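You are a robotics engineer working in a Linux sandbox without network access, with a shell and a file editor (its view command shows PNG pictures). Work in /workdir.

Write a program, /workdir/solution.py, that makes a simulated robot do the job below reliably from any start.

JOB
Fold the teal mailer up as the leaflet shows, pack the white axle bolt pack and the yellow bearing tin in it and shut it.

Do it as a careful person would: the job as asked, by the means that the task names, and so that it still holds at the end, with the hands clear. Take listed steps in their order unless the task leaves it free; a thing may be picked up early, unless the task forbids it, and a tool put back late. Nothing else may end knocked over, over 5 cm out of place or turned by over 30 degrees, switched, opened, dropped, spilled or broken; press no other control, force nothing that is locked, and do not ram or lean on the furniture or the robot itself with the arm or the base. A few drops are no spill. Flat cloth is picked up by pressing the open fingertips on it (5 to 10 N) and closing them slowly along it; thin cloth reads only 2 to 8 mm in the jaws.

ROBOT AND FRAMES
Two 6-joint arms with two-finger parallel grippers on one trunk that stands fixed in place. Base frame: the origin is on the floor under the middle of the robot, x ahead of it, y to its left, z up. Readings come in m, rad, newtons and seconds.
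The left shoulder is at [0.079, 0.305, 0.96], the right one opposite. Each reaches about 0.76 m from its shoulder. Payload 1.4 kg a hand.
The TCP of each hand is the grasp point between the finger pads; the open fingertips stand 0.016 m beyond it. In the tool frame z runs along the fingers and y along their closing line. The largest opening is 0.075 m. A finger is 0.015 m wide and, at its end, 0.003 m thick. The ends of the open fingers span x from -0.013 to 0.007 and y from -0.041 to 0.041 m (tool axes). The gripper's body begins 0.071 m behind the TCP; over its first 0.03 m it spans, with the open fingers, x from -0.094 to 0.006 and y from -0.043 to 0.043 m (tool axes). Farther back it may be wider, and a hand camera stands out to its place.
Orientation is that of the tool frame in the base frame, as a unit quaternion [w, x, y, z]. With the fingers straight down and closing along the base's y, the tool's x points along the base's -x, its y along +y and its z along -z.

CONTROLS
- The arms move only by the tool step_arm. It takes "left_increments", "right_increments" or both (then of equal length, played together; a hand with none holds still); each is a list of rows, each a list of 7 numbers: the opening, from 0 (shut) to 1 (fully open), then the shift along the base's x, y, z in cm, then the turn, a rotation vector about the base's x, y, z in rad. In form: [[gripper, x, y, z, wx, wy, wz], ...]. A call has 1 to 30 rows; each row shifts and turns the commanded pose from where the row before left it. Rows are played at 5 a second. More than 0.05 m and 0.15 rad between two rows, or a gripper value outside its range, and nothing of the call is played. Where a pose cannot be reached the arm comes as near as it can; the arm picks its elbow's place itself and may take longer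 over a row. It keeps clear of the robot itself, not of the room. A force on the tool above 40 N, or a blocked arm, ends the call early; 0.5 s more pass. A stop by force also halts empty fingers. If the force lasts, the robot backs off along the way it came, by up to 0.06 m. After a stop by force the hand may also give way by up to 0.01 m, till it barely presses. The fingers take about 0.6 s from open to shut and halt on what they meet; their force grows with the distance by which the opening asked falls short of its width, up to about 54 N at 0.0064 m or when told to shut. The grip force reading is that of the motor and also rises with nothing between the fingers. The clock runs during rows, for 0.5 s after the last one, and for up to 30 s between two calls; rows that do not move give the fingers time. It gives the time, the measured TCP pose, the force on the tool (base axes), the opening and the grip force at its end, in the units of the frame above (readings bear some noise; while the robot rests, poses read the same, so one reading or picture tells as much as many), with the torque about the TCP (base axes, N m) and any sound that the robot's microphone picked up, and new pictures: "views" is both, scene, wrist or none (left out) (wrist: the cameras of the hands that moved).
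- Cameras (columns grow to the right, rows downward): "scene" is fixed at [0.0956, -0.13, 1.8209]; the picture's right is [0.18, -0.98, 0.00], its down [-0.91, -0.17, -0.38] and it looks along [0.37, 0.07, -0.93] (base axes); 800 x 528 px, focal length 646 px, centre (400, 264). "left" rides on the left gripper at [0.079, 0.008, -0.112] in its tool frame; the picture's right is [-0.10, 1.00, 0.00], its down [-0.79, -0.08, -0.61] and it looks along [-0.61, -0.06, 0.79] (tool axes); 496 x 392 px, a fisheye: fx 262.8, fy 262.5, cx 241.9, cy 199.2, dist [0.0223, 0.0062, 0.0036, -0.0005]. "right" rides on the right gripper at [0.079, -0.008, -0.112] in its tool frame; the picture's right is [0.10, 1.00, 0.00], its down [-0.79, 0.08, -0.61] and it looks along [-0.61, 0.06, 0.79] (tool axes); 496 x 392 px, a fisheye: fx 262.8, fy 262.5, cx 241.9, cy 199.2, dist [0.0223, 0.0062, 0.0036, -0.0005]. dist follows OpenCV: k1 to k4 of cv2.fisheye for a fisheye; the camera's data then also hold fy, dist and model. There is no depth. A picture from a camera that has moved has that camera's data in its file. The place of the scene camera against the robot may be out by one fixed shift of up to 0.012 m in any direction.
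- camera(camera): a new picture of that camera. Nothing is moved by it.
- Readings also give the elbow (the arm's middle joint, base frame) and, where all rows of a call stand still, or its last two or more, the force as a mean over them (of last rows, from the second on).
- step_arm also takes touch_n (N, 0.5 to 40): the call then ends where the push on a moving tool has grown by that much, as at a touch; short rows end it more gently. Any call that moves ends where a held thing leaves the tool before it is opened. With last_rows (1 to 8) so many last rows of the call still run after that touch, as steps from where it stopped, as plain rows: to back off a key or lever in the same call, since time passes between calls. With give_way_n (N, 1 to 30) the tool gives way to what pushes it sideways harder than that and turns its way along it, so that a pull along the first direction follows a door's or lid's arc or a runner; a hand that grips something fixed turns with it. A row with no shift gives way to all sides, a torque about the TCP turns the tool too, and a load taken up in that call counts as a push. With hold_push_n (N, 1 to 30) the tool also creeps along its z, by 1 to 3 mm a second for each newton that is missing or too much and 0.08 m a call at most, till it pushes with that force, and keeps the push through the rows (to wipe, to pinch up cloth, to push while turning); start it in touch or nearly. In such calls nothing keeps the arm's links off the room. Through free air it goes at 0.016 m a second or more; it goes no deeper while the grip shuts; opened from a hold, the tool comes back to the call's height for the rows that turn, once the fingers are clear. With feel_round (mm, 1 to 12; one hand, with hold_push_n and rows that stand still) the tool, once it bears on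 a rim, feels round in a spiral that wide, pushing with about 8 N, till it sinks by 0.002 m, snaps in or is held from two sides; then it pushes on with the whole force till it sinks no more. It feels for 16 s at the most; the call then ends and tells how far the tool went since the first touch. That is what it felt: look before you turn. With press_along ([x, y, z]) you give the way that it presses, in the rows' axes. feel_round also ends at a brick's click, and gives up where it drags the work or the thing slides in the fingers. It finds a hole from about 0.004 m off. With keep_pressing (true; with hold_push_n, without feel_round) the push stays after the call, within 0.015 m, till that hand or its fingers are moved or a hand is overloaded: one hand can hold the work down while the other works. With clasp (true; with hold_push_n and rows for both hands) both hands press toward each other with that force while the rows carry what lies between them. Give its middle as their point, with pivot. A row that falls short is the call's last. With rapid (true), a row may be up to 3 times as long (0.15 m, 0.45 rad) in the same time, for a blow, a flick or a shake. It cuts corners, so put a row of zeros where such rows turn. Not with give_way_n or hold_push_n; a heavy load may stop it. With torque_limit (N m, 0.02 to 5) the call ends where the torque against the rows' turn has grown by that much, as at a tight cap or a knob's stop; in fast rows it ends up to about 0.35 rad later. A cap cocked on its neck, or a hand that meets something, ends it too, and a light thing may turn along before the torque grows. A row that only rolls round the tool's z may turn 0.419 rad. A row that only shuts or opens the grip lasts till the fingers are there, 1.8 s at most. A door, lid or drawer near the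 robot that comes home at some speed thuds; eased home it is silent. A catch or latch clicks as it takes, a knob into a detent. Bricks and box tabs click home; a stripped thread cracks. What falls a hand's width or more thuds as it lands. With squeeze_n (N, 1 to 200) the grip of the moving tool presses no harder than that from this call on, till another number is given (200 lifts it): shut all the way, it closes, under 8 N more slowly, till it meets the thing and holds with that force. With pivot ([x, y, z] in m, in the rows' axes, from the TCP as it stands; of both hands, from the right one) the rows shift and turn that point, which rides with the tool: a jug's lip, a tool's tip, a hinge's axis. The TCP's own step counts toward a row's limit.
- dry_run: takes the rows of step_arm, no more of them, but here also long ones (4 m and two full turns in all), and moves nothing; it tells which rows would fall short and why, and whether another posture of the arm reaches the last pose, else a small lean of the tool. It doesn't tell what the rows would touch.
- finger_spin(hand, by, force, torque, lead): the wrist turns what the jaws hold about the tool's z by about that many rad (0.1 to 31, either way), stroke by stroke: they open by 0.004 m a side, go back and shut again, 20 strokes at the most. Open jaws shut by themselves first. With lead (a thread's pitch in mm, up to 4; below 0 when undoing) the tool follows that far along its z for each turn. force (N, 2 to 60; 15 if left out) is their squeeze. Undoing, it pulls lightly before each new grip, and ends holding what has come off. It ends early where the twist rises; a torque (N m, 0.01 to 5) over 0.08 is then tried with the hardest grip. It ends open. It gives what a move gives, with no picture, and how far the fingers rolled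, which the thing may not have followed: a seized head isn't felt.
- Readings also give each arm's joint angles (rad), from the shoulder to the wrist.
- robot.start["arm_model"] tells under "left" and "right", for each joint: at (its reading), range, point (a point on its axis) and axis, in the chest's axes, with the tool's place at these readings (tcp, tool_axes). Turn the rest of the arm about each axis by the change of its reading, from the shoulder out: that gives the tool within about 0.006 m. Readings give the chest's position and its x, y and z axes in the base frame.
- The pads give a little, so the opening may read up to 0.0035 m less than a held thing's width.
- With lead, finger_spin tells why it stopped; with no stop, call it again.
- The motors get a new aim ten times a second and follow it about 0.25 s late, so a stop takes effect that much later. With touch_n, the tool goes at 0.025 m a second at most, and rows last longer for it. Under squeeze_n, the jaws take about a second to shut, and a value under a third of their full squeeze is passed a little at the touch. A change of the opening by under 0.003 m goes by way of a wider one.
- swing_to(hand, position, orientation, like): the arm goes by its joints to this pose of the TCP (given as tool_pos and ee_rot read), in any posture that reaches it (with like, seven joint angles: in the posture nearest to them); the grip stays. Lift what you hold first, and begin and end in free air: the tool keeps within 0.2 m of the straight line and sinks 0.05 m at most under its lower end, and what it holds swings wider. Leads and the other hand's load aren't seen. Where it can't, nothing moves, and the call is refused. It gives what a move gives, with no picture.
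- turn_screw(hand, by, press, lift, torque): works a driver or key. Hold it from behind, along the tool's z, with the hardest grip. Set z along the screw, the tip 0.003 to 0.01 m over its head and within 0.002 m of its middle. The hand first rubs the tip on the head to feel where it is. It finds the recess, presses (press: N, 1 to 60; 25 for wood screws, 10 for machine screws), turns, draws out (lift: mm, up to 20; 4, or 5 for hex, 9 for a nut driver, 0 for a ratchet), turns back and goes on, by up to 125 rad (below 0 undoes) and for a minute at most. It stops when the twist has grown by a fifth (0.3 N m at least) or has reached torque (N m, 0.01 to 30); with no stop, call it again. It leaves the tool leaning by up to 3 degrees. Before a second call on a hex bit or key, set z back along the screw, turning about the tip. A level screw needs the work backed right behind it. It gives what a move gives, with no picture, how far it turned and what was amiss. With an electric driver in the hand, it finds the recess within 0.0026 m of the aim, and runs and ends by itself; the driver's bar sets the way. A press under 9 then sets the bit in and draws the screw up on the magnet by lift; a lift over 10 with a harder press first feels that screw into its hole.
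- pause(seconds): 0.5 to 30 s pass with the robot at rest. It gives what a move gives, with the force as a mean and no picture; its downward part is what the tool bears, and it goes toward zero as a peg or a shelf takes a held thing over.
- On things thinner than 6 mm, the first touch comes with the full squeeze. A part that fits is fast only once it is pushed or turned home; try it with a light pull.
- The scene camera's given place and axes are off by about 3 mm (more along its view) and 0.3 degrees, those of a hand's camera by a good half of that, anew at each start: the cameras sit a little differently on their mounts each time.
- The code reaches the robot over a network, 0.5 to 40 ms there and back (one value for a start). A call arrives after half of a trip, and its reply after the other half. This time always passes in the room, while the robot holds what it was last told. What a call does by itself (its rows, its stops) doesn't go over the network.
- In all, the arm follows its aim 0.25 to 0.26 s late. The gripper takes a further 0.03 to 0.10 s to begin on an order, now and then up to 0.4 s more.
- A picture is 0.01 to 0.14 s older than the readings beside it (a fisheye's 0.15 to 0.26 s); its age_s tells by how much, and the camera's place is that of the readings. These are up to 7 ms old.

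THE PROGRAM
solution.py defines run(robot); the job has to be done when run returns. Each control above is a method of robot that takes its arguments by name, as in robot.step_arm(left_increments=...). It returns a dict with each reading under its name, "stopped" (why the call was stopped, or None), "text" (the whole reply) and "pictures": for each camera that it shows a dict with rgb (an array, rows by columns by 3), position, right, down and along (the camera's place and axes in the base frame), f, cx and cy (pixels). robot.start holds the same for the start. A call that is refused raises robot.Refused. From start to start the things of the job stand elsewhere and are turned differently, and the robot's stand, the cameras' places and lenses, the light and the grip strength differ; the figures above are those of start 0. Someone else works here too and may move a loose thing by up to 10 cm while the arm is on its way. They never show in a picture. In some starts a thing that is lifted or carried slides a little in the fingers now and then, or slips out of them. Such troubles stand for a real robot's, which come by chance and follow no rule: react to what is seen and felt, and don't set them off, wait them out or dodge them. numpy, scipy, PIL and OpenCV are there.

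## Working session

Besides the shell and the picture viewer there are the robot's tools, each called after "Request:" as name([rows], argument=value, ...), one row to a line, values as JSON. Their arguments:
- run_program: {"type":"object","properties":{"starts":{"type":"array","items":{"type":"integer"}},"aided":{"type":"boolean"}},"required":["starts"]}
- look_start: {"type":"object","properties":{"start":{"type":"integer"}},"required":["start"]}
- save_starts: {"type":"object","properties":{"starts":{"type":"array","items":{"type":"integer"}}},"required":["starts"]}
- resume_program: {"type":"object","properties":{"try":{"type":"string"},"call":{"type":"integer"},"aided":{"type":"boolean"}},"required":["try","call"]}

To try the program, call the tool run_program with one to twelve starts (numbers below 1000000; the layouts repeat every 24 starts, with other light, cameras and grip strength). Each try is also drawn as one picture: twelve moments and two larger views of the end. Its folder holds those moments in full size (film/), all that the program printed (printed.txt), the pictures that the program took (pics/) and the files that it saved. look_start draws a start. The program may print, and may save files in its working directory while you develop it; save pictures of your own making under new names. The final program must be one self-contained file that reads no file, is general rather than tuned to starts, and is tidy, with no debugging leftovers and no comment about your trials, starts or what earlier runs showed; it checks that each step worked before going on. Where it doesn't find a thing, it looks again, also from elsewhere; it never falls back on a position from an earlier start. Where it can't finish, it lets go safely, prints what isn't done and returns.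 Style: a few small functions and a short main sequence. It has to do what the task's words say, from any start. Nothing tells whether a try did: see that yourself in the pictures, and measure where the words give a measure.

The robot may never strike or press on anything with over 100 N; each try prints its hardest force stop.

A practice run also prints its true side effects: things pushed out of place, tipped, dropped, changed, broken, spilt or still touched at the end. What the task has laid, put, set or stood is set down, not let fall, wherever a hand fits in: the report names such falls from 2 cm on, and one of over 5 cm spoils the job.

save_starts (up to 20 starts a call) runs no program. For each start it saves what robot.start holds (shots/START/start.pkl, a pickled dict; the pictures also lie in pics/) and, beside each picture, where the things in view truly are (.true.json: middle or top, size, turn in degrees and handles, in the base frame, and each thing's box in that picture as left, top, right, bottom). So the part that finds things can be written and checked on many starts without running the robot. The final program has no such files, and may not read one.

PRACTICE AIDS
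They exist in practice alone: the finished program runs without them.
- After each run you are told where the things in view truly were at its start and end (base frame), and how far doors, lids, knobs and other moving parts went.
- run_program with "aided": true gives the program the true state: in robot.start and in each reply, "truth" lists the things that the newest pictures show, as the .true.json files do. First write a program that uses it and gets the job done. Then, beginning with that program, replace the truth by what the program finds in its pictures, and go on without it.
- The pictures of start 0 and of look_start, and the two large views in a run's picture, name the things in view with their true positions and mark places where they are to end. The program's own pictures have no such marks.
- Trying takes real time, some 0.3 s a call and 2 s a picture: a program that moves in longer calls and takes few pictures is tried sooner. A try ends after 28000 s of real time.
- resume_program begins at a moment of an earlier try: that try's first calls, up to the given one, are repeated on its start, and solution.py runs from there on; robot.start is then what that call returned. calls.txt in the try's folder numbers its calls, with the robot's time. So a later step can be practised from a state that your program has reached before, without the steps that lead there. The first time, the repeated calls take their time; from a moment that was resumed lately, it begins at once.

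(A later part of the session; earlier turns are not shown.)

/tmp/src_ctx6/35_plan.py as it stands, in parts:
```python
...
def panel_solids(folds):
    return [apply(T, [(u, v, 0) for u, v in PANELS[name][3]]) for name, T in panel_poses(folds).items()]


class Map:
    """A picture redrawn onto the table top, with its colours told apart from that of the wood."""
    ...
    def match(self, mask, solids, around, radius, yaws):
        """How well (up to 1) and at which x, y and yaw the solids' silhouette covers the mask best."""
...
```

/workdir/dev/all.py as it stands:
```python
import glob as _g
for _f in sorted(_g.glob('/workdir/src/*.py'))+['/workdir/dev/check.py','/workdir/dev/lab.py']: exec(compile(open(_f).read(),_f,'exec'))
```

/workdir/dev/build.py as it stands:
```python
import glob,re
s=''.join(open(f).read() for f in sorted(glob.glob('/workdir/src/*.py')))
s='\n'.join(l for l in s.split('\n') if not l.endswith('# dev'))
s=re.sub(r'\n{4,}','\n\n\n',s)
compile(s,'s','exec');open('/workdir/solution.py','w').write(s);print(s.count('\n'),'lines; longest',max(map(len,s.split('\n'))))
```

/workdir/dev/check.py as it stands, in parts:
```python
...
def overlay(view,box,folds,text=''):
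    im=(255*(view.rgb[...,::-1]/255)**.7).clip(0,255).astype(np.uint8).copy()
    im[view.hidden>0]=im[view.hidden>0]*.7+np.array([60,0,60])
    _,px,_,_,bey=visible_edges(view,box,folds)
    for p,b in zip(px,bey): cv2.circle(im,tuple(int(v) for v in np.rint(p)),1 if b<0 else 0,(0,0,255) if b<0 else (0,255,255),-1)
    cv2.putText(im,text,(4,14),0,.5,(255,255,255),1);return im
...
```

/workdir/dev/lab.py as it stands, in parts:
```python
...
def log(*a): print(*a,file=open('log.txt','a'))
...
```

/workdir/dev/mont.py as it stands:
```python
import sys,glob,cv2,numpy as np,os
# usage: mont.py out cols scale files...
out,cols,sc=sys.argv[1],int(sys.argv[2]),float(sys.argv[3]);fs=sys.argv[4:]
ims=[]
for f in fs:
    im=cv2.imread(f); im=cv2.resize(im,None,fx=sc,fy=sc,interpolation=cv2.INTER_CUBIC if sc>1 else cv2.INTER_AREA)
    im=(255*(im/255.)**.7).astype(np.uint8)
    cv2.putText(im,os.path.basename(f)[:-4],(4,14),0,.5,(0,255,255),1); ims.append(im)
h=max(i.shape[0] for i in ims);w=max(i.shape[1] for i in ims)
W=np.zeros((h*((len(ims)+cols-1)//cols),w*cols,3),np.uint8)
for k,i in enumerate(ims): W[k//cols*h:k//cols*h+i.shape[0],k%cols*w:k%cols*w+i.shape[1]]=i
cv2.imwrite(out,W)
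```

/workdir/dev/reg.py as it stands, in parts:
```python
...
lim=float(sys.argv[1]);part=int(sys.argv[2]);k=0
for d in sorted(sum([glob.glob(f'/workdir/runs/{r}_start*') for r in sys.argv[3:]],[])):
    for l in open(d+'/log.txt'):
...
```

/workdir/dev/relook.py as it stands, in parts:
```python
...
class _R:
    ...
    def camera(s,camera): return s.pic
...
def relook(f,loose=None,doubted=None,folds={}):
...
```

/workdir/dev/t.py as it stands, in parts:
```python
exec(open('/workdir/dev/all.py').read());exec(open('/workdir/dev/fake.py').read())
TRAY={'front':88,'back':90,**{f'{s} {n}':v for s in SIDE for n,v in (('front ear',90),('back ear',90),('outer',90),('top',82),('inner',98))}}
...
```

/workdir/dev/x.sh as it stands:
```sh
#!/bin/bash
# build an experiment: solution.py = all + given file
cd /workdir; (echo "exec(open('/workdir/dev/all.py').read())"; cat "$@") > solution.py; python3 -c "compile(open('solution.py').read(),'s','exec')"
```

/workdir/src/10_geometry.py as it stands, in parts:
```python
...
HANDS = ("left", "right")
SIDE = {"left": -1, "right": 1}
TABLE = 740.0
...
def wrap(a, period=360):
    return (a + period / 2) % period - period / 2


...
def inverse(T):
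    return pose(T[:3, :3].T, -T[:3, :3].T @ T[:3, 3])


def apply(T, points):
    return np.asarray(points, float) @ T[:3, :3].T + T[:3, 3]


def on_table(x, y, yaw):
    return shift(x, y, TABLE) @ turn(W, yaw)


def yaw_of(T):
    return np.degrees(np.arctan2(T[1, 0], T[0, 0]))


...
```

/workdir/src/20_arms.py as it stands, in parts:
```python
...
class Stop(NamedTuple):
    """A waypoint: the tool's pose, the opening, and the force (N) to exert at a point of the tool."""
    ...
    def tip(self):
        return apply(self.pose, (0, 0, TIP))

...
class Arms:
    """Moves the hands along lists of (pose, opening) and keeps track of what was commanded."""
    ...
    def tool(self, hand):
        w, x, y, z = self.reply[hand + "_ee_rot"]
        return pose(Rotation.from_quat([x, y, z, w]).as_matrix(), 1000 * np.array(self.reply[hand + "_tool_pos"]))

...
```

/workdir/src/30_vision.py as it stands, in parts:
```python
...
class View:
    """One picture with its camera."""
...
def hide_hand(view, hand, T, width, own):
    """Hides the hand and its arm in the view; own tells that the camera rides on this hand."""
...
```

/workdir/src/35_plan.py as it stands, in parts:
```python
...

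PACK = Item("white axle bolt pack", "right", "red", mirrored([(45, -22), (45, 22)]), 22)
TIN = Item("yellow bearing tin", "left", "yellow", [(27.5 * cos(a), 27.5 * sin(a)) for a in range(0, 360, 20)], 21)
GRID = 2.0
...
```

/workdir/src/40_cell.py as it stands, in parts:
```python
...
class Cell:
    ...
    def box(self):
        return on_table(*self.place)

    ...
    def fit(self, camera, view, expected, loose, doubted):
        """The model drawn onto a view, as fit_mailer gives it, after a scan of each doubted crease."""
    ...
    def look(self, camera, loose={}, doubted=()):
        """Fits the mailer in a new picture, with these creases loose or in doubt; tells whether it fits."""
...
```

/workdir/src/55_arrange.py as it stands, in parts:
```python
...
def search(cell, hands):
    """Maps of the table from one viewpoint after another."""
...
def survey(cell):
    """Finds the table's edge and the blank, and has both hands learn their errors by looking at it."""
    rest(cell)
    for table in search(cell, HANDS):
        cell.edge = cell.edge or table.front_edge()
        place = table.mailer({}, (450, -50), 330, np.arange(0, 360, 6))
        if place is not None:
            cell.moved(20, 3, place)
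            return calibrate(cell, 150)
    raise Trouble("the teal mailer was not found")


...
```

```bash
cd /workdir; for s in 41 42; do echo "--- $s"; grep -B6 -A5 "stopped in" runs/059_start$s/log.txt | grep -v "left the tool" | sed 's/ w[0-9]* F/F/g' | cut -c1-170; done; for s in 27 36 37 38 39 40 41 42 43 45; do echo "-- $s"; grep -h " pressed: r.*tuck\| in: \|upright:\|shut: .*lid" runs/059_start$s/log.txt | sed 's/ w[0-9]* F/F/g; s/#[0-9]* t[0-9]* //; s/back.9[01] //'; done
```

```text
--- 41
  look176 r 0.87 moved(1,5,-1) box(2,-4,0) front:86(86) back:89(86) rfe:-0(-10) rbe:-16(-14?)
#180 t338 held: r[58,-42,20]F[0,-1,0] box(1,-1,2) front=86 rfe=160
  look183 r 0.84 moved(0,0,1) box(1,-2,2) rfe:95(95) front:86(86)
#187 t364 held: r[58,53,27]F[-1,1,0] box(1,-2,2) back=75 rbe=171
  look190 r 0.90 moved(1,1,0) box(0,-2,0) rbe:105(102) back:75(75)
#194 t376 ears: l[-50,-66,29]F[3,2,-18] r[196,9,76]F[0,-1,-1] box(1,-3,0) lfe=-10 rfe=95 front=86 lbe=-14 rbe=101 back=88 rw=13
  | 196 stopped in row 5 (right hand): the force on the tool passed its limit at 40 N (the readings are from after the stop); the commande
#198 t383 down: l[-58,-67,29]F[9,2,-22] r[206,-8,10]F[-3,0,-2] box(-9,-4,1) ro=5 rt=4 ri=4 rfe=95 rbe=101 back=85 front=88
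#200 t389 up: r[61,-26,91]F[-1,2,-4] box(-9,-4,1) ro=91 rt=43 ri=13 rfe=96 rbe=101 back=85 front=88
#203 t396 rolled: r[72,-20,25]F[-2,1,-2] box(-8,-3,1) ro=90 rt=89 ri=73 rfe=93 rbe=93 back=86 front=87
#204 t398 seat -8: r[87,-20,25]F[-9,6,-4]
  | 205 heard: click, click
--- 42
  look77 l 0.94 moved(-0,0,-0) box(1,-1,0) 
  look78 r 0.90 moved(-0,-0,0) box(1,-1,0) 
  look79 s 0.95 moved(-0,-0,-0) box(1,-1,1) 
== fold_front from call 79 place [426. -11. -95.]
  look82 r 0.87 moved(0,-0,0) box(1,-1,0) front:2(0)
#84 t117 pressed: r[41,-53,4]F[-2,4,-23]
  | 85 stopped in row 3 (right hand): the force on the tool passed its limit at 40 N (the readings are from after the stop); the commande
#85 t118 shut: r[42,-54,8]F[3,-1,0]
#86 t118 rocked: r[42,-54,8]F[3,-1,0] box(1,-1,0) front=1
  look90 r 0.85 moved(0,1,-0) box(1,-1,1) front:1(1)
#92 t126 pressed: r[40,-53,4]F[-2,3,-22]
#93 t129 shut: r[40,-53,4]F[0,2,-23]
--
  look184 r 0.74 moved(1,1,-0) box(3,-0,0) front:87(85) back:92(88) rfe:0(-9) rbe:-19(-16?)
#188 t351 held: r[57,-45,18]F[-1,-2,1] box(3,1,1) front=86 rfe=163
  look191 r 0.82 moved(1,1,0) box(2,0,1) rfe:96(97) front:87(86)
#195 t377 held: r[57,44,24]F[-2,2,-1] box(3,0,1) back=74 rbe=156
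  look198 r 0.94 moved(1,1,0) box(2,-1,1) rbe:95(93) back:73(74)
#202 t389 ears: l[-46,-62,34]F[4,2,-19] r[191,0,71]F[1,-1,3] box(2,0,1) rbe=93 rfe=97 rw=12 back=89 front=86 lfe=-9 lbe=-16
  | 204 stopped in row 5 (right hand): the force on the tool passed its limit at 40 N (the readings are from after the stop); the commande
#206 t396 down: l[-54,-64,34]F[9,2,-23] r[205,-17,9]F[-3,0,0] box(-7,-3,2) ro=5 rt=3 ri=3 rfe=97 rbe=93 back=86 front=87
#208 t402 up: r[60,-26,91]F[-2,1,-4] box(-7,-3,2) ro=91 rt=41 ri=13 rfe=97 rbe=94 back=86 front=87
#210 t408 rolled: r[75,-21,22]F[-2,1,-1] box(-4,-3,1) ro=90 rt=78 ri=89 rfe=92 rbe=91 back=86 front=87
#211 t410 seat -8: r[86,-21,23]F[-7,4,-4]
  | 212 heard: click, click
-- 27
pressed: r[28,6,172]F[-2,3,-4] box(1,-5,-0) tuck=101 lid=14
in: r[22,-55,71]F[-4,1,-7] box(0,-5,-0) tuck=110 lid=73 front=89 lw=91 rw=93
upright: r[23,-10,80]F[0,-1,-2] box(1,-6,-1) tuck=94 lid=83 front=84 lw=91 rw=93
shut: r[29,-48,135]F[-1,0,2] box(1,-7,-1) tuck=88 lid=91 front=84 lw=91 rw=93
-- 36
pressed: r[32,5,167]F[-2,3,-4] box(-1,-1,-0) tuck=104 lid=10
in: r[29,-53,61]F[-6,1,-5] box(-3,-2,-0) tuck=114 lid=73 front=88 lw=90 rw=91
upright: r[32,-14,75]F[-2,0,-2] box(0,-7,-1) tuck=94 lid=82 front=84 lw=90 rw=91
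shut: r[33,-49,133]F[-2,2,2] box(0,-7,-1) tuck=88 lid=91 front=84 lw=90 rw=91
-- 37
pressed: r[32,4,168]F[2,-1,-4] box(2,-2,0) tuck=101 lid=11
in: r[29,-57,64]F[0,1,-4] box(1,-2,0) tuck=108 lid=72 front=87 lw=90 rw=89
upright: r[32,-17,76]F[4,-2,-2] box(3,-8,-1) tuck=95 lid=81 front=84 lw=90 rw=89
shut: r[32,-51,135]F[0,0,0] box(4,-9,-1) tuck=88 lid=91 front=84 lw~90 rw=89
-- 38
pressed: r[32,2,167]F[-2,3,-3] box(-1,-3,-1) tuck=103 lid=13
in: r[29,-54,65]F[-5,0,-6] box(-2,-3,-0) tuck=113 lid=72 front=89 lw=89 rw=91
upright: r[33,-17,76]F[0,-1,-3] box(2,-12,-1) tuck=94 lid=84 front=84 lw=89 rw=91
shut: r[33,-52,134]F[0,-1,1] box(2,-12,-1) tuck=88 lid=91 front=85 lw=89 rw=91
-- 39
pressed: r[28,4,168]F[-2,2,-5] box(2,-2,-0) tuck=103 lid=12
in: r[23,-56,64]F[-3,1,-6] box(1,-2,-0) tuck=110 lid=73 front=88 lw=90 rw=94
upright: r[25,-15,77]F[-3,0,-3] box(4,-7,-1) tuck=95 lid=82 front=85 lw=90 rw=94
shut: r[28,-51,135]F[0,0,1] box(4,-8,-1) tuck=88 lid=91 front=85 lw=90 rw=93
-- 40
pressed: r[33,1,167]F[-3,3,-4] box(-2,-1,-0) tuck=100 lid=14
in: r[29,-54,63]F[-2,0,-7] box(-3,-1,-0) tuck=110 lid=73 front=88 lw=90 rw=92
upright: r[34,-17,71]F[-5,0,-3] box(2,-10,-2) tuck=92 lid=86 front=85 lw=90 rw=92
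shut: r[35,-51,132]F[0,0,2] box(2,-10,-2) tuck=88 lid=91 front=85 lw~90 rw=92
-- 41
pressed: r[33,7,166]F[-2,3,-4] box(2,-1,-1) tuck=107 lid=14
in: r[28,-49,61]F[0,-1,-4] box(2,-1,-0) tuck=116 lid=74 front=87 lw=94 rw=92
upright: r[32,-11,78]F[0,0,-5] box(5,-8,-1) tuck=95 lid=80 front=84 lw=94 rw=92
shut: r[31,-45,134]F[0,0,1] box(5,-7,-1) tuck=95 lid=80 front=84 lw=94 rw=92
-- 42
pressed: r[34,3,168]F[2,0,-4] box(2,-3,0) tuck=102 lid=15
in: r[30,-56,63]F[-2,2,-7] box(2,-3,0) tuck=109 lid=73 front=87 lw=94 rw=91
upright: r[33,-15,76]F[-2,0,-2] box(5,-8,0) tuck=95 lid=82 front=84 lw=94 rw=91
shut: r[35,-50,135]F[1,0,1] box(5,-8,0) tuck=88 lid=91 front=84 lw=94 rw=91
-- 43
pressed: r[33,7,166]F[-3,6,-3] box(1,-1,-1) tuck=108 lid=11
in: r[29,-53,60]F[0,-1,-3] box(1,-5,-2) tuck=121 lid=73 front=88 lw=91 rw=91
upright: r[32,-14,74]F[-2,1,-3] box(2,-9,-2) tuck=94 lid=84 front=85 lw=91 rw=91
shut: r[34,-48,133]F[0,0,1] box(2,-9,-2) tuck=88 lid=91 front=85 lw=91 rw=91
-- 45
pressed: r[33,9,170]F[-3,3,-5] box(3,-2,-0) tuck=103 lid=11
in: r[26,-54,60]F[0,0,-4] box(2,-2,1) tuck=116 lid=74 front=88 lw=92 rw=91
upright: r[31,-13,75]F[-3,0,-1] box(5,-6,-0) tuck=94 lid=82 front=84 lw=92 rw=91
shut: r[32,-46,136]F[0,-1,0] box(5,-6,-0) tuck=88 lid=91 front=84 lw=92 rw=91
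```

```bash
cd /workdir; cat > dev/items.py <<'E'
exec(open('/workdir/dev/all.py').read())
import sys
for d in sorted(sum([glob.glob(f'/workdir/runs/{r}') for r in sys.argv[1:]],[])):
    out=d.split('/')[-1].replace('_start','/').ljust(7);last={}
    for f in sorted(glob.glob(d+'/look*.pkl')):
        cam,loose,doubted,pre,r,tf,B=pickle.load(open(f,'rb'))
        t=r.get('truth') or []
        if isinstance(t,dict): t=t['things']
        T={q['name']:q for q in t}
        if 'teal mailer' not in T: continue
        q=T['teal mailer'];B=on_table(1000*q['centre'][0],1000*q['centre'][1],q['yaw'])
        for n in ('white axle bolt pack','yellow bearing tin'):
            if n in T:
                p=apply(inverse(B),1000*np.array(T[n]['centre']))[:2]
                if abs(p).max()<90 and (n not in last or np.linalg.norm(p-last[n])>2.5):
                    last[n]=p;out+=f" {f[-7:-4]}{n[0]}({p[0]:.0f},{p[1]:.0f}"+(f",{wrap(T[n]['yaw']-q['yaw']-90,180):.0f})" if n[0]=='w' else ')')
    print(out)
E
python3 dev/items.py '057_*' '059_*'; grep -h LIMIT runs/059_*/log.txt | sort | uniq -c | sort -rn | head -20
```

```text
057/10  367w(32,2,0) 367y(-33,4) 395w(31,5,0) 395y(-33,7)
057/11  296w(40,4,1) 296y(-33,-0)
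057/12  288w(35,7,1) 288y(-36,5)
057/16 
057/17  285w(39,8,0) 285y(-33,6)
057/18  307w(35,7,1) 307y(-37,2) 313w(36,3,0)
057/20  307w(35,7,1) 307y(-38,5)
057/21  323w(37,4,1) 323y(-35,4) 438y(-34,2) 451w(38,18,-1) 451y(-42,36) 457w(39,15,0) 473w(39,12,-3) 483y(-41,31) 491w(37,11,-3) 491y(-47,28) 502y(-49,25)
057/22  279w(36,5,1) 279y(-36,6) 285w(37,-1,-2) 307w(37,3,-1)
057/23  304w(34,9,1) 304y(-35,3)
057/7   329w(35,7,1) 329y(-31,0)
057/9   294w(32,6,0) 294y(-37,6)
059/27  317w(32,6,0) 317y(-31,8)
059/36  308w(38,5,1) 308y(-37,1)
059/37  283w(36,6,0) 283y(-40,1)
059/38  310w(36,6,1) 310y(-35,10)
059/39  321w(33,6,0) 321y(-34,4)
059/40  284w(36,4,1) 284y(-37,8)
059/41  307w(37,-0,0) 307y(-32,4) 313w(37,-14,0) 313y(-32,2)
059/42  315w(38,5,0) 315y(-31,2) 321w(35,5,1)
059/43  318w(34,6,0) 318y(-40,3)
059/45  306w(37,2,0) 306y(-34,1)
```

```bash
cd /workdir; cat > /tmp/a.py <<'E'
exec(open('/workdir/dev/all.py').read())
import json
from PIL import Image
P='/workdir/runs/058_start27/pics/'
def pic(n):
    d=json.load(open(P+n+'.json'));d['rgb']=np.array(Image.open(P+n+'.png').convert('RGB'));return d
F={'front':87,'back':90,'lid':0,'tuck':55}
for s in SIDE: F.update({s+' outer':90,s+' top':85,s+' inner':95,s+' wing':85,s+' front ear':90,s+' back ear':90})
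for n in ['418_left','441_left','424_right','446_right','433_left','435_left','452_left','461_right']:
    v=View(pic(n));print(n,v.camera[:3,3].round(),'az',round(np.degrees(np.arctan2(v.camera[1,0],v.camera[0,0]))))
ims=[]
for n in ['391_scene','430_scene','434_scene','462_scene']:
    v=View(pic(n));m=Map(v);print(n,m.match(m.teal,panel_solids(F),(390,20),150,np.arange(-170,-60,4)))
for n,pl in [('424_right',(398,40,-116)),('433_left',(398,40,-116)),('441_left',(398,40,-116)),('446_right',(398,40,-116))]:
    v=View(pic(n));ims.append(overlay(v,on_table(*pl),F,n))
cv2.imwrite('/tmp/m.jpg',np.hstack(ims))
E
python3 /tmp/a.py
```

```text
418_left [416. 253. 803.] az -27
441_left [417. 259. 804.] az -27
424_right [ 241. -224.  946.] az 126
446_right [ 191. -168.  945.] az 114
433_left [406. 257. 862.] az -23
435_left [406. 257. 862.] az -23
452_left [247. 247. 882.] az 52
461_right [ 218. -154.  944.] az 119
391_scene (np.float32(0.4818653), array([ 430.,   -4., -106.]))
430_scene (np.float32(0.48339963), array([ 418.,   84., -110.]))
434_scene (np.float32(0.19863625), array([ 418.,   82., -110.]))
462_scene (np.float32(0.4984537), array([364.,  -6., -66.]))
```

View /tmp/m.jpg

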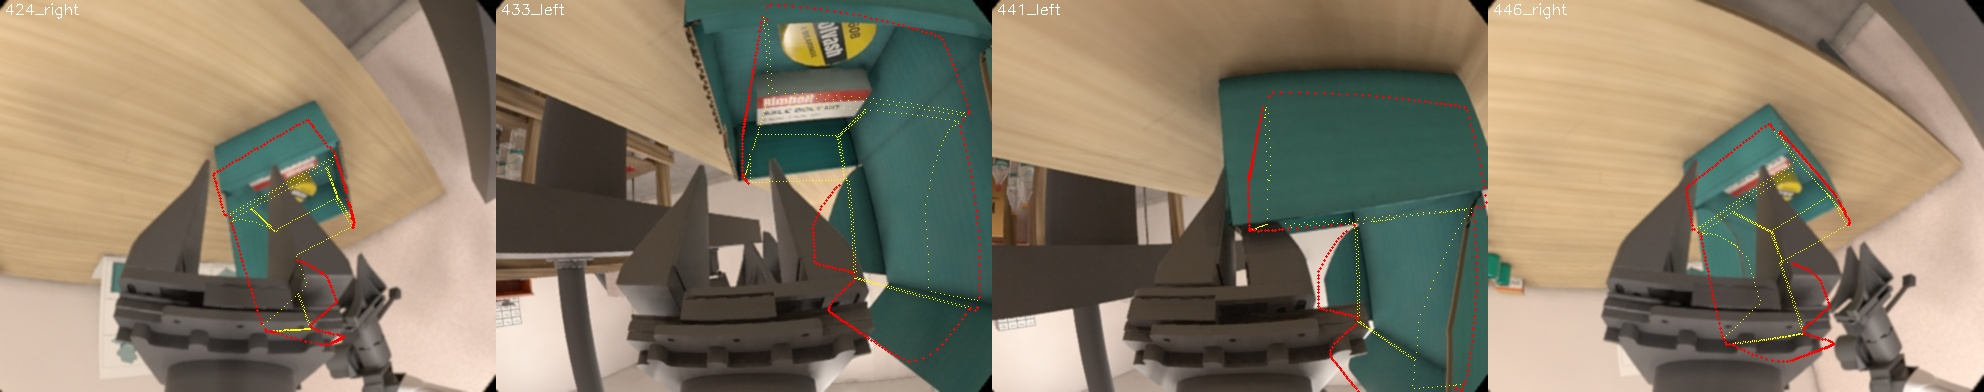

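```bash
cd /workdir; cat > /tmp/peek.py <<'E'
def run(robot):
    sp=Spy(robot)
    for c in ('right','left','scene'): r=sp.camera(camera=c)
    print('box',sp.B[:2,3].round(),round(yaw_of(sp.B)),'tilt',sp.tilt,{k:v for k,v in sp.folds.items() if k in('lid','tuck','back','left wing','right wing')})
    a=Arms(sp);a.reply=r
    for h in HANDS: print(h,Stop(inverse(sp.B)@a.tool(h)).tip.round(),r[h+'_joint angles'],r[h+'_force'])
E
cp /tmp/peek.py dev/peek.py; dev/x.sh dev/peek.py
```

```text
(no output)
```

Request:
resume_program(try="058_start27", call=383, aided=true)

```text
start 27: the program crashed; ended at 800 s after 3 calls; force stops 1, the hardest at 41 N; side effects: none; picture: runs/060_start27/film.png
truly, at the start (base frame, m): teal mailer middle [0.503, 0.061, 0.741], turned 168.0 degrees; white axle bolt pack middle [0.374, -0.32, 0.751], turned -26.0 degrees; teal mailer inside top [0.502, 0.057, 0.743], turned 168.0 degrees; yellow bearing tin middle [0.438, 0.344, 0.75], turned -52.0 degrees; teal mailer right inner wall middle [0.314, 0.101, 0.741], turned to 0.0 degrees (shut 90.0, open 0.0); teal mailer right wall top middle [0.345, 0.094, 0.741], turned to 0.0 degrees (shut 90.0, open 0.0); teal mailer right outer wall middle [0.377, 0.087, 0.741], turned to 0.0 degrees (shut 90.0, open 0.0); teal mailer right front ear middle [0.401, 0.174, 0.741], turned to -0.0 degrees (shut 90.0, open 0.0); teal mailer right back ear middle [0.365, -0.002, 0.741], turned to 0.0 degrees (shut 90.0, open 0.0); teal mailer right lid wing middle [0.359, -0.095, 0.741], turned to 0.0 degrees (shut 90.0, open 0.0); teal mailer front wall middle [0.521, 0.15, 0.741], turned to 0.0 degrees (shut 90.0, open 0.0); teal mailer back wall middle [0.484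, -0.028, 0.741], turned to -0.0 degrees (shut 90.0, open 0.0); teal mailer lid middle [0.466, -0.116, 0.741], turned to -0.0 degrees (shut 90.0, open 0.0); teal mailer tuck flap middle [0.448, -0.2, 0.741], turned to -0.0 degrees (shut 90.0, open 0.0); teal mailer left front ear middle [0.641, 0.124, 0.741], turned to -0.0 degrees (shut 90.0, open 0.0); teal mailer left outer wall middle [0.628, 0.035, 0.741], turned to 0.0 degrees (shut 90.0, open 0.0)
truly, at the end (base frame, m): teal mailer middle [0.448, -0.007, 0.742], turned -75.0 degrees; white axle bolt pack middle [0.392, -0.498, 0.751], turned 0.0 degrees; teal mailer inside top [0.451, -0.006, 0.743], turned -75.0 degrees; yellow bearing tin middle [0.575, 0.39, 0.75], turned -58.0 degrees; teal mailer left front ear middle [0.337, 0.091, 0.761], turned to -0.3 degrees (shut 90.0, open 0.0); teal mailer left wall top middle [0.407, 0.149, 0.742], turned to -0.3 degrees (shut 90.0, open 0.0); teal mailer left inner wall middle [0.399, 0.18, 0.742], turned to 0.2 degrees (shut 90.0, open 0.0); teal mailer left outer wall middle [0.415, 0.117, 0.742], turned to 0.1 degrees (shut 90.0, open 0.0); teal mailer right front ear middle [0.399, -0.146, 0.761], turned to 0.2 degrees (shut 90.0, open 0.0); teal mailer front wall middle [0.367, -0.028, 0.762], turned to 43.2 degrees (shut 90.0, open 0.0); teal mailer right wall top middle [0.488, -0.162, 0.742], turned to -0.0 degrees (shut 90.0, open 0.0); teal mailer right inner wall middle [0.497, -0.193, 0.742], turned to 0.0 degrees (shut 90.0, open 0.0); teal mailer right outer wall middle [0.48, -0.13, 0.742], turned to -0.0 degrees (shut 90.0, open 0.0); teal mailer left back ear middle [0.503, 0.134, 0.742], turned to 0.1 degrees (shut 90.0, open 0.0); teal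 mailer right back ear middle [0.565, -0.102, 0.742], turned to 0.3 degrees (shut 90.0, open 0.0); teal mailer back wall middle [0.536, 0.017, 0.742], turned to -0.0 degrees (shut 90.0, open 0.0)
truly, parts that move: teal mailer right inner wall turns from 90 (shut) to 0 (open) degrees: 0 at the start, 0 to 0 on the way, 0 at the end; teal mailer right wall top turns from 90 (shut) to 0 (open) degrees: 0 at the start, 0 to 0 on the way, -0 at the end; teal mailer right outer wall turns from 90 (shut) to 0 (open) degrees: 0 at the start, 0 to 0.2 on the way, -0 at the end; teal mailer right front ear turns from 90 (shut) to 0 (open) degrees: -0 at the start, -0 to 0.4 on the way, 0.2 at the end; teal mailer right back ear turns from 90 (shut) to 0 (open) degrees: 0 at the start, 0 to 0.4 on the way, 0.3 at the end; teal mailer right lid wing turns from 90 (shut) to 0 (open) degrees: 0 at the start, 0 to 0.4 on the way, 0 at the end; teal mailer front wall turns from 90 (shut) to 0 (open) degrees: 0 at the start, 0 to 69.5 on the way, 43.2 at the end; teal mailer back wall turns from 90 (shut) to 0 (open) degrees: -0 at the start, -0 to -0 on the way, -0 at the end
box [448.  -7.] -75 tilt 0 {'back': -0.0}
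Traceback (most recent call last):
  File "solution.py", line 7, in run
    for h in HANDS: print(h,Stop(inverse(sp.B)@a.tool(h)).tip.round(),r[h+'_joint angles'],r[h+'_force'])
                                               ~~~~~~^^^
  File "/workdir/src/20_arms.py", line 115, in tool
    w, x, y, z = self.reply[hand + "_ee_rot"]
                 ~~~~~~~~~~^^^^^^^^^^^^^^^^^^
KeyError: 'left_ee_rot'
```

```bash
cd /workdir; python3 dev/build.py >/dev/null; ls runs/058_start27/pics | grep png | tail -n 32 | head -n 14 | tr '\n' ' '; P=runs/058_start27/pics; python3 - <<'E'
import cv2,numpy as np,glob
P='/workdir/runs/058_start27/'
n=sorted(glob.glob(P+'pics/3[45]*_right.png'))
f=n[-2:]+[P+'pics/362_left.png',P+'pics/375_left.png',P+'pics/452_left.png']
im=[cv2.resize(cv2.imread(x),(496,392)) for x in f]
k=cv2.imread(P+'film/08_655s.png');print(k.shape,f)
h,w=k.shape[:2];im.append(cv2.resize(k[int(h*.2):int(h*.7),int(w*.35):int(w*.75)],(496,392)))
cv2.imwrite('/tmp/m.jpg',np.vstack([np.hstack(im[:3]),np.hstack(im[3:6])]))
E
for s in 27 36 37 38 39 40 41 42 43 45; do grep -h "turned: .*w=\|curled\|w:[0-9]" runs/059_start$s/log.txt | sed 's/ w[0-9]* F\[[^]]*\]//g; s/#[0-9]* t[0-9]* //; s/back.9[01] //; s/ tuck.*//; s/ *look[0-9]* . //; s/moved([^)]*) //; s/lid[:=][^ ]*//; s/turned: \(l[^ ]*\) \(r[^ ]*\)/T/; s/curled: /C/' | tr '\n' '|'; echo; done
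```

```text
308_right.png 313_scene.png 316_scene.png 321_right.png 324_scene.png 327_left.png 332_scene.png 335_scene.png 340_left.png 344_right.png 350_right.png 351_scene.png 362_left.png 375_left.png (400, 640, 3) ['/workdir/runs/058_start27/pics/344_right.png', '/workdir/runs/058_start27/pics/350_right.png', '/workdir/runs/058_start27/pics/362_left.png', '/workdir/runs/058_start27/pics/375_left.png', '/workdir/runs/058_start27/pics/452_left.png']
T box(-2,-2,0) lw=104 |Cl[-56,46,132] box(-2,0,-1) lw=154 |0.85 box(-3,-1,-1) lw:88(91) |T box(-1,-5,1) rw=105 |Cr[56,48,136] box(-2,-5,1) rw=156 |0.80 box(-2,-6,1) rw:105(93) |
T box(-3,2,0) lw=104  back=89|Cl[-60,50,132] box(-2,3,-1) lw=151  back=89|0.83 box(-2,1,-0) lw:85(90) |T box(-1,0,-1) rw=104  back~89|Cr[59,50,132] box(-3,1,0) rw=153  back=89|0.82 box(-2,-0,0) rw:103(91) |
T box(-2,0,-0) lw=104 |Cl[-61,50,133] box(-2,2,-1) lw=152 |0.83 box(-1,1,-0) lw:88(90) |T box(2,-1,-0) rw=104 |Cr[60,47,136] box(1,1,1) rw=151 |0.82 box(1,-1,1) rw:100(89) |
T box(-2,0,1) lw=102  back~88|Cl[-60,53,138] box(-2,2,-0) lw=150  back~88|0.83 box(-3,1,-0) lw:82(89) |T box(-1,0,-0) rw=104 |Cr[58,49,133] box(-2,1,-0) rw=154 |0.85 box(-1,-6,-1) rw:99(91) |
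T box(1,0,1) lw=103 |Cl[-59,47,135] box(1,1,-0) lw=151 |0.78 box(1,0,-0) lw:88(90) |T box(3,1,-1) rw=105 |Cr[56,50,132] box(1,1,0) rw=157 |0.89 box(1,-1,0) rw:95(94) |
T box(-3,3,0) lw=104 |Cl[-59,48,134] box(-2,4,-1) lw=152 |0.85 box(-2,3,-1) lw:85(90) |T box(-0,2,-2) rw=104 |Cr[58,48,132] box(-2,4,-1) rw=155 |0.78 box(-2,-3,-1) rw:109(92) |
T box(-1,1,-1) lw=106 |Cl[-48,51,141] box(-1,1,-1) lw=160 |0.85 box(-2,-5,-0) lw:96(95) |T box(1,1,1) rw=106 |Cr[61,52,130] box(1,2,1) rw=154 |0.81 box(1,-7,-0) rw:85(92) |
T box(-0,-1,0) lw=106 |Cl[-51,51,134] box(0,1,-1) lw=158 |0.85 box(-1,-0,0) lw:95(95) |T box(3,-1,1) rw=106 |Cr[60,48,130] box(3,-0,1) rw=153 |0.85 box(2,-2,1) rw:99(91) |
T box(-0,1,-0) lw=104  back~89|Cl[-59,49,130] box(-0,2,-0) lw=153  back=89|0.88 box(-0,1,-0) lw:92(91) |T box(3,1,-0) rw=105  back~89|Cr[61,50,132] box(2,1,-0) rw=154  back=89|0.82 box(2,-0,-1) rw:100(91) |
T box(-2,1,0) lw=105 |Cl[-56,49,130] box(-0,2,0) lw=155 |0.84 box(-1,-0,0) lw:95(92) |T box(1,-0,0) rw=104  back=89|Cr[59,50,133] box(1,2,1) rw=154  back=89|0.68 box(1,1,1) rw:108(92) |
```

View /tmp/m.jpg

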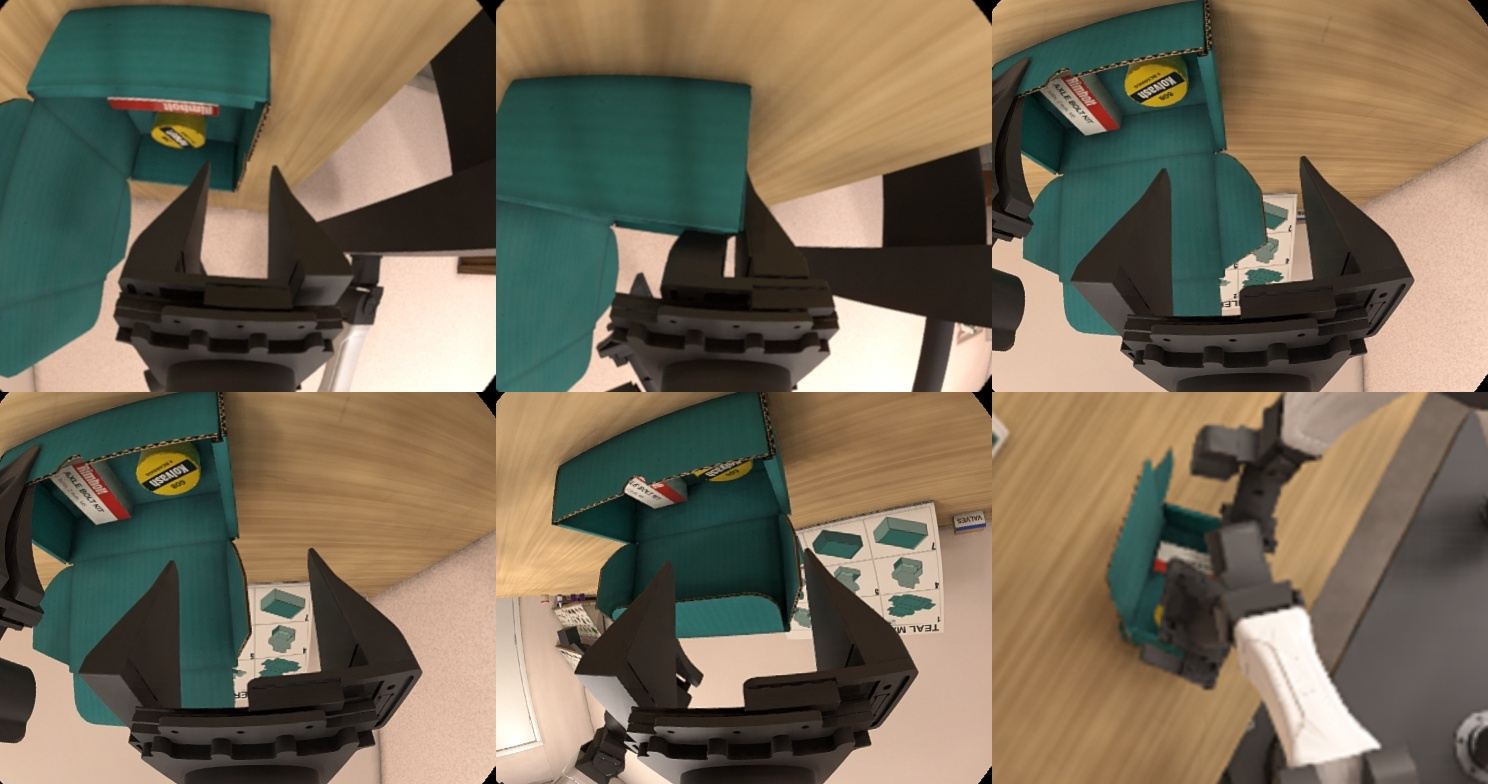

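```bash
cd /workdir; F=""; for s in 24 25 26; do f=$(ls runs/058_start$s/pics/*_left.png | tail -n 1); F="$F $f"; done; P=runs/058_start27/pics; python3 dev/mont.py /tmp/m.jpg 4 1 $F $P/452_left.png; for f in $F $P/452_left.png; do cut -c1-45 ${f%png}json; echo; done
```

```text
{"position": [0.2496, 0.2134, 0.8912], "right

{"position": [0.2514, 0.221, 0.8869], "right"

{"position": [0.2607, 0.2219, 0.8898], "right

{"position": [0.2474, 0.2473, 0.8823], "right
```

View /tmp/m.jpg

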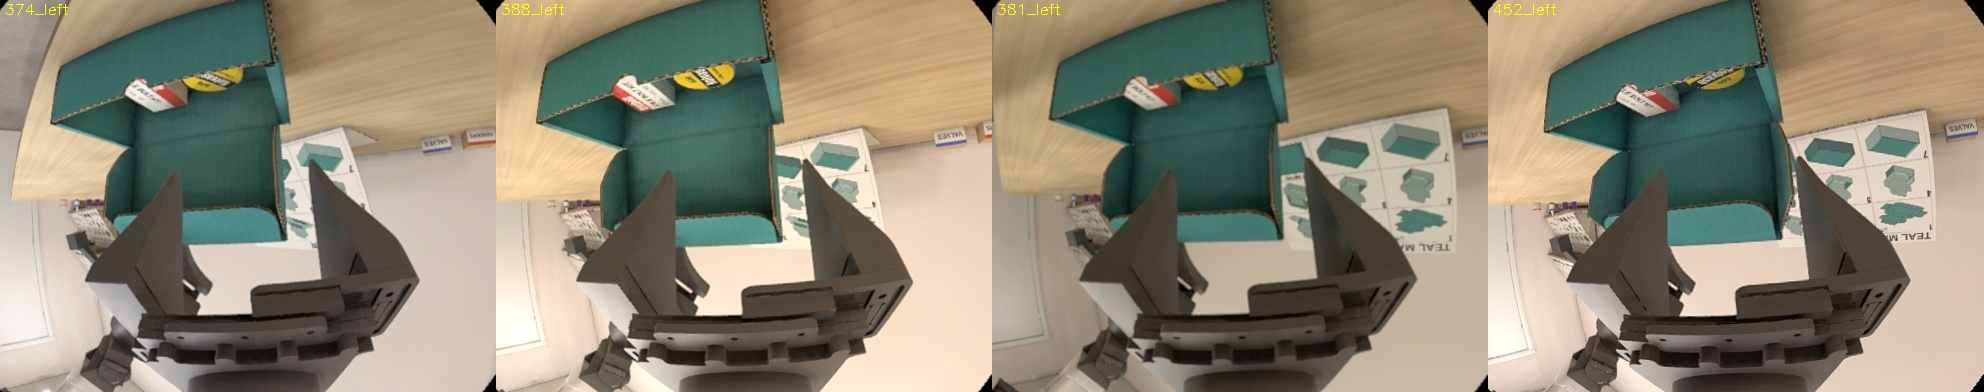

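```bash
cd /workdir; cat dev/relook.py; cat dev/t.py | head -50; sed -n '/^def fit_mailer/,/^def scan_crease/p' src/30_vision.py | tail -n 52
```

```text
# replays saved looks offline (dev only)
exec(open('/workdir/dev/all.py').read())
class _R:
    def __init__(s,reply,pic): s.start=reply;s.pic=pic
    def camera(s,camera): return s.pic
class Replay(Cell):
    def note(s,cam,view,seen,folds,share): s.last=(view,seen,folds,share)
def relook(f,loose=None,doubted=None,folds={}):
    cam,lo,do,(state,spread,fo,reply),pic,tf,B=pickle.load(open(f,'rb'))
    c=Replay(Arms(_R(reply,pic)));c.state,c.spread,c.folds=state,spread,{**fo,**folds};c.cam=cam
    lo=lo if loose is None else loose;do=do if doubted is None else doubted
    t=pic.get('truth') or [];t=t['things'] if isinstance(t,dict) else t
    fresh={TRUE_NAMES.get(q['name'][12:]) for q in t};c.tf=tf
    c.ok=c.look(cam,lo,do);D=inverse(c.box)@B if B is not None else np.eye(4);c.err=(D[0,3],D[1,3],yaw_of(D));fo=c.last[2]
    c.text=f"{f[-22:-4]} {cam[0]} {c.last[3]:.2f} box({D[0,3]:.0f},{D[1,3]:.0f},{yaw_of(D):.0f}) "+' '.join(f"{short(n)}:{fo.get(n,0):.0f}({tf.get(n,0):.0f}{'' if n in fresh else '?'})" for n in {**dict.fromkeys(do),**lo})
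    return c
exec(open('/workdir/dev/all.py').read());exec(open('/workdir/dev/fake.py').read())
TRAY={'front':88,'back':90,**{f'{s} {n}':v for s in SIDE for n,v in (('front ear',90),('back ear',90),('outer',90),('top',82),('inner',98))}}
_t=turning
def turning(panel,grip,angle,lid=0):
    st=_t(panel,grip,angle,lid);f={panel:angle,'lid':lid};_REC[st.pose.round(3).tobytes()]=f;_REC[st.mirrored().pose.round(3).tobytes()]={n.replace('right','left'):v for n,v in f.items()};return st
_c=curling
def curling(a,*k):
    st=_c(a,*k);_REC[st.pose.round(3).tobytes()]={'right wing':a};_REC[st.mirrored().pose.round(3).tobytes()]={'left wing':a};return st
_k=fork
def fork(lid,tuck,*a,**k):
    st=_k(lid,tuck,*a,**k);_REC[st.pose.round(3).tobytes()]={'lid':max(lid,0),'tuck':max(tuck,52)};return st
_b=behind_lid
def behind_lid(a,*k):
    st=_b(a,*k);_REC[st.pose.round(3).tobytes()]={'back':a-6,'lid':8*(a>80)};return st
def whole(edge):
    c=Fake(max(426,edge+108),-15,-92,quiet=True);c.edge=edge;c.bench=max(398,edge+100)
    _s=seat_tabs
    def st(cell,h,g): _s(cell,h,g);cell.arms.clicks+=2
    globals()['seat_tabs']=st
    pry_front(c);push_front(c,True);c.go({"left": sided("left", BESIDE), "right": [prying(5, JAW, JAW).raised(50)]});push_front(c,False);c.go({"left": sided("left", BESIDE), "right": [prying(5, JAW, JAW).raised(70)]});stand_by(c);fold_back(c);build_side(c,'right');build_side(c,'left');fold_wings(c);shut(c);globals()['seat_tabs']=_s
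    return c
if __name__=='__main__': whole(int(sys.argv[1]))
    """
    folds, creases = dict(folds), [NAMES.index(n) for n in loose]
    prior = block_diag(np.linalg.inv(spread), *[d ** -2. for d in loose.values()])
    moved = np.r_[difference(box, believed), np.zeros(len(loose))]
    for reach in reaches:
        place, pixel, normal, owner, beyond = visible_edges(view, box, folds)
        if len(place) < 12:
            return box, folds, 0.0, np.zeros((6, 6))
        offset, trust = find_edges(view, pixel, normal, beyond, reach)
        trust = trust * np.where(beyond < 0, 1, min(1, (6 / reach) ** 2))
        pull = np.stack([((view.pixels(place + e) - pixel) * normal).sum(1) for e in np.eye(3)], 1)
        columns = [pull, np.radians(np.cross(place - box[:3, 3], pull))]
        poses = panel_poses(folds)
        for k in creases:
            _, crease, out, _ = PANELS[NAMES[k]]
            T = box @ poses[NAMES[k]]
            swing = np.cross(T[:3, :3] @ (out[1], -out[0], 0), place - apply(T, [*crease, 0]))
            columns.append(np.radians((swing * pull).sum(1) * CARRIES[k, owner])[:, None])
        J, change = np.hstack(columns), np.zeros(len(prior))
        for scale in np.geomspace(reach, max(reach / 5, .8), 6):
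            weight = trust / (1 + ((offset - J @ change) / scale) ** 2) ** 2 / (3 * scale) ** 2
            known = (J.T * weight) @ J + prior
            change = np.linalg.solve(known, (J.T * weight) @ offset - prior @ moved)
        moved += change
        box = nudged(box, change[:6])
        for k, d in zip(creases, change[6:]):
            folds[NAMES[k]] = folds.get(NAMES[k], 0) + d
    fits = (trust > 0) & (abs(offset - J @ change) < np.maximum(1.6, 1.5 * np.linalg.norm(pull, axis=1)))
    telling = (beyond < 0) & (fits | ~blurred(view, box, folds, pixel))
    share = fits[telling].sum() / (telling.sum() + 10)
    return box, folds, share, np.linalg.inv(np.linalg.inv(known)[:6, :6]) - prior[:6, :6]


def cover(view, box, folds):
    """By how many the teal pixels under the model outnumber the others."""
    shape = np.zeros_like(view.hidden)
    for k, T in enumerate(panel_poses(folds).values()):
        cv2.fillPoly(shape, [np.int32(view.pixels(apply(box @ T, EDGE_PLACE[EDGE_OWNER == k])).round())], 1)
    under = (shape > 0) & (view.hidden == 0)
    return 2 * np.count_nonzero(view.teal[under] > .09) - np.count_nonzero(under)


def support(view, box, folds, name):
    """How well the picture shows the borders of a panel and of those that it carries."""
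    _, pixel, normal, owner, beyond = visible_edges(view, box, folds)
    own = CARRIES[NAMES.index(name), owner]
    if not own.any():
        return 0
    return (edge_strengths(view, pixel[own], normal[own], beyond[own], 3).max(1).clip(0, 1) - .45).sum()


def scan_crease(view, box, folds, name, expected, sharp):
```

```bash
cd /workdir; cat > /tmp/a.py <<'E'
exec(open('/workdir/dev/all.py').read())
import re
for d in sorted(glob.glob('/workdir/runs/059_*')):
    L=open(d+'/log.txt').read()
    m=re.search(r'== stow white.*?place \[(.*?)\].*?packed \[(.*?)\]',L,re.S)
    pl=np.array(m.group(1).split(),float);p=np.array(m.group(2).split(),float)
    q=apply(inverse(on_table(*pl)),(*p[:2],TABLE));print(d[-2:],q[:2].round(),round(wrap(p[2]-pl[2]-90,180)),end=' | ')
E
python3 /tmp/a.py
```

```text
27 [32. 16.] 1 | 36 [38. 14.] 0 | 37 [33. 12.] 1 | 38 [35. 14.] 1 | 39 [34. 16.] 1 | 40 [33. 11.] 2 | 41 [40.  9.] 3 | 42 [40. 12.] -1 | 43 [34. 20.] 1 | 45 [38. 11.] 0 | 
```

```bash
cd /workdir; cat > /tmp/a.py <<'E'
exec(open('/workdir/dev/relook.py').read())
import re,json
from PIL import Image
for d in sorted(glob.glob('/workdir/runs/059_*')):
    L=open(d+'/log.txt').read()
    n=re.search(r'look(\d+) l [^\n]*tuck:',L).group(1)
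    c=relook(f'{d}/look{n}.pkl',{'lid':4},['tuck','left wing','right wing']);print(c.text)
def pic(p):
    d=json.load(open(p+'.json'));d['rgb']=np.array(Image.open(p+'.png').convert('RGB'));return d
F=dict(c.folds);F.update({'left wing':88,'right wing':88,'tuck':112,'lid':11})
ims=[]
for p in [sorted(glob.glob(f'/workdir/runs/058_start{s}/pics/*_left.png'))[-1][:-4] for s in (24,25,26,27)]:
    v=View(pic(p));hide_hand(v,'left',v.camera@inverse(View(pic(p)).camera)@c.tool('left')@inverse(c.last[0].camera)@v.camera if 0 else v.camera@inverse(c.last[0].camera)@c.tool('left'),75,True)
    B=v.camera@inverse(c.last[0].camera)@c.box;c.state[27:]=B[0,3],B[1,3],yaw_of(B);v.camera=c.box@inverse(B)@v.camera
    c.folds=dict(F);seen,fo,share,_=c.fit('left',v,np.diag([10,10,10,3,3,3])**2.,{'lid':4},['tuck','left wing','right wing'])
    print(p[-22:],round(share,2),{k:round(fo[k]) for k in('lid','tuck','left wing','right wing')});ims.append(overlay(v,seen,fo,''))
cv2.imwrite('/tmp/m.jpg',np.hstack(ims))
E
python3 /tmp/a.py
```

```text
59_start27/look393 l 0.83 box(-0,-5,-0) tuck:110(109) lw:108(91) rw:95(93) lid:14(14)
59_start36/look384 l 0.80 box(-3,-2,-0) tuck:117(117) lw:85(90) rw:92(91) lid:11(9)
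59_start37/look359 l 0.87 box(1,-3,0) tuck:109(112) lw:109(90) rw:90(89) lid:11(10)
59_start38/look387 l 0.76 box(-1,-4,-0) tuck:116(117) lw:106(89) rw:93(91) lid:12(11)
59_start39/look397 l 0.86 box(1,-2,-0) tuck:109(111) lw:86(90) rw:97(94) lid:14(11)
59_start40/look361 l 0.76 box(-3,-1,-0) tuck:115(112) lw:110(90) rw:89(92) lid:12(14)
59_start41/look383 l 0.92 box(1,-2,-0) tuck:115(115) lw:95(94) rw:93(92) lid:13(11)
59_start42/look391 l 0.83 box(2,-3,0) tuck:111(111) lw:110(94) rw:90(91) lid:12(14)
59_start43/look394 l 0.88 box(0,-3,-1) tuck:116(122) lw:86(91) rw:96(91) lid:12(6)
59_start45/look382 l 0.85 box(2,-2,-0) tuck:110(113) lw:113(92) rw:95(92) lid:13(8)
_start24/pics/374_left 0.86 {'lid': 12, 'tuck': 119, 'left wing': 107, 'right wing': 95}
_start25/pics/388_left 0.87 {'lid': 8, 'tuck': 116, 'left wing': 93, 'right wing': 107}
_start26/pics/381_left 0.53 {'lid': 10, 'tuck': 115, 'left wing': 55, 'right wing': 115}
_start27/pics/452_left 0.61 {'lid': 12, 'tuck': 118, 'left wing': 22, 'right wing': 102}
```

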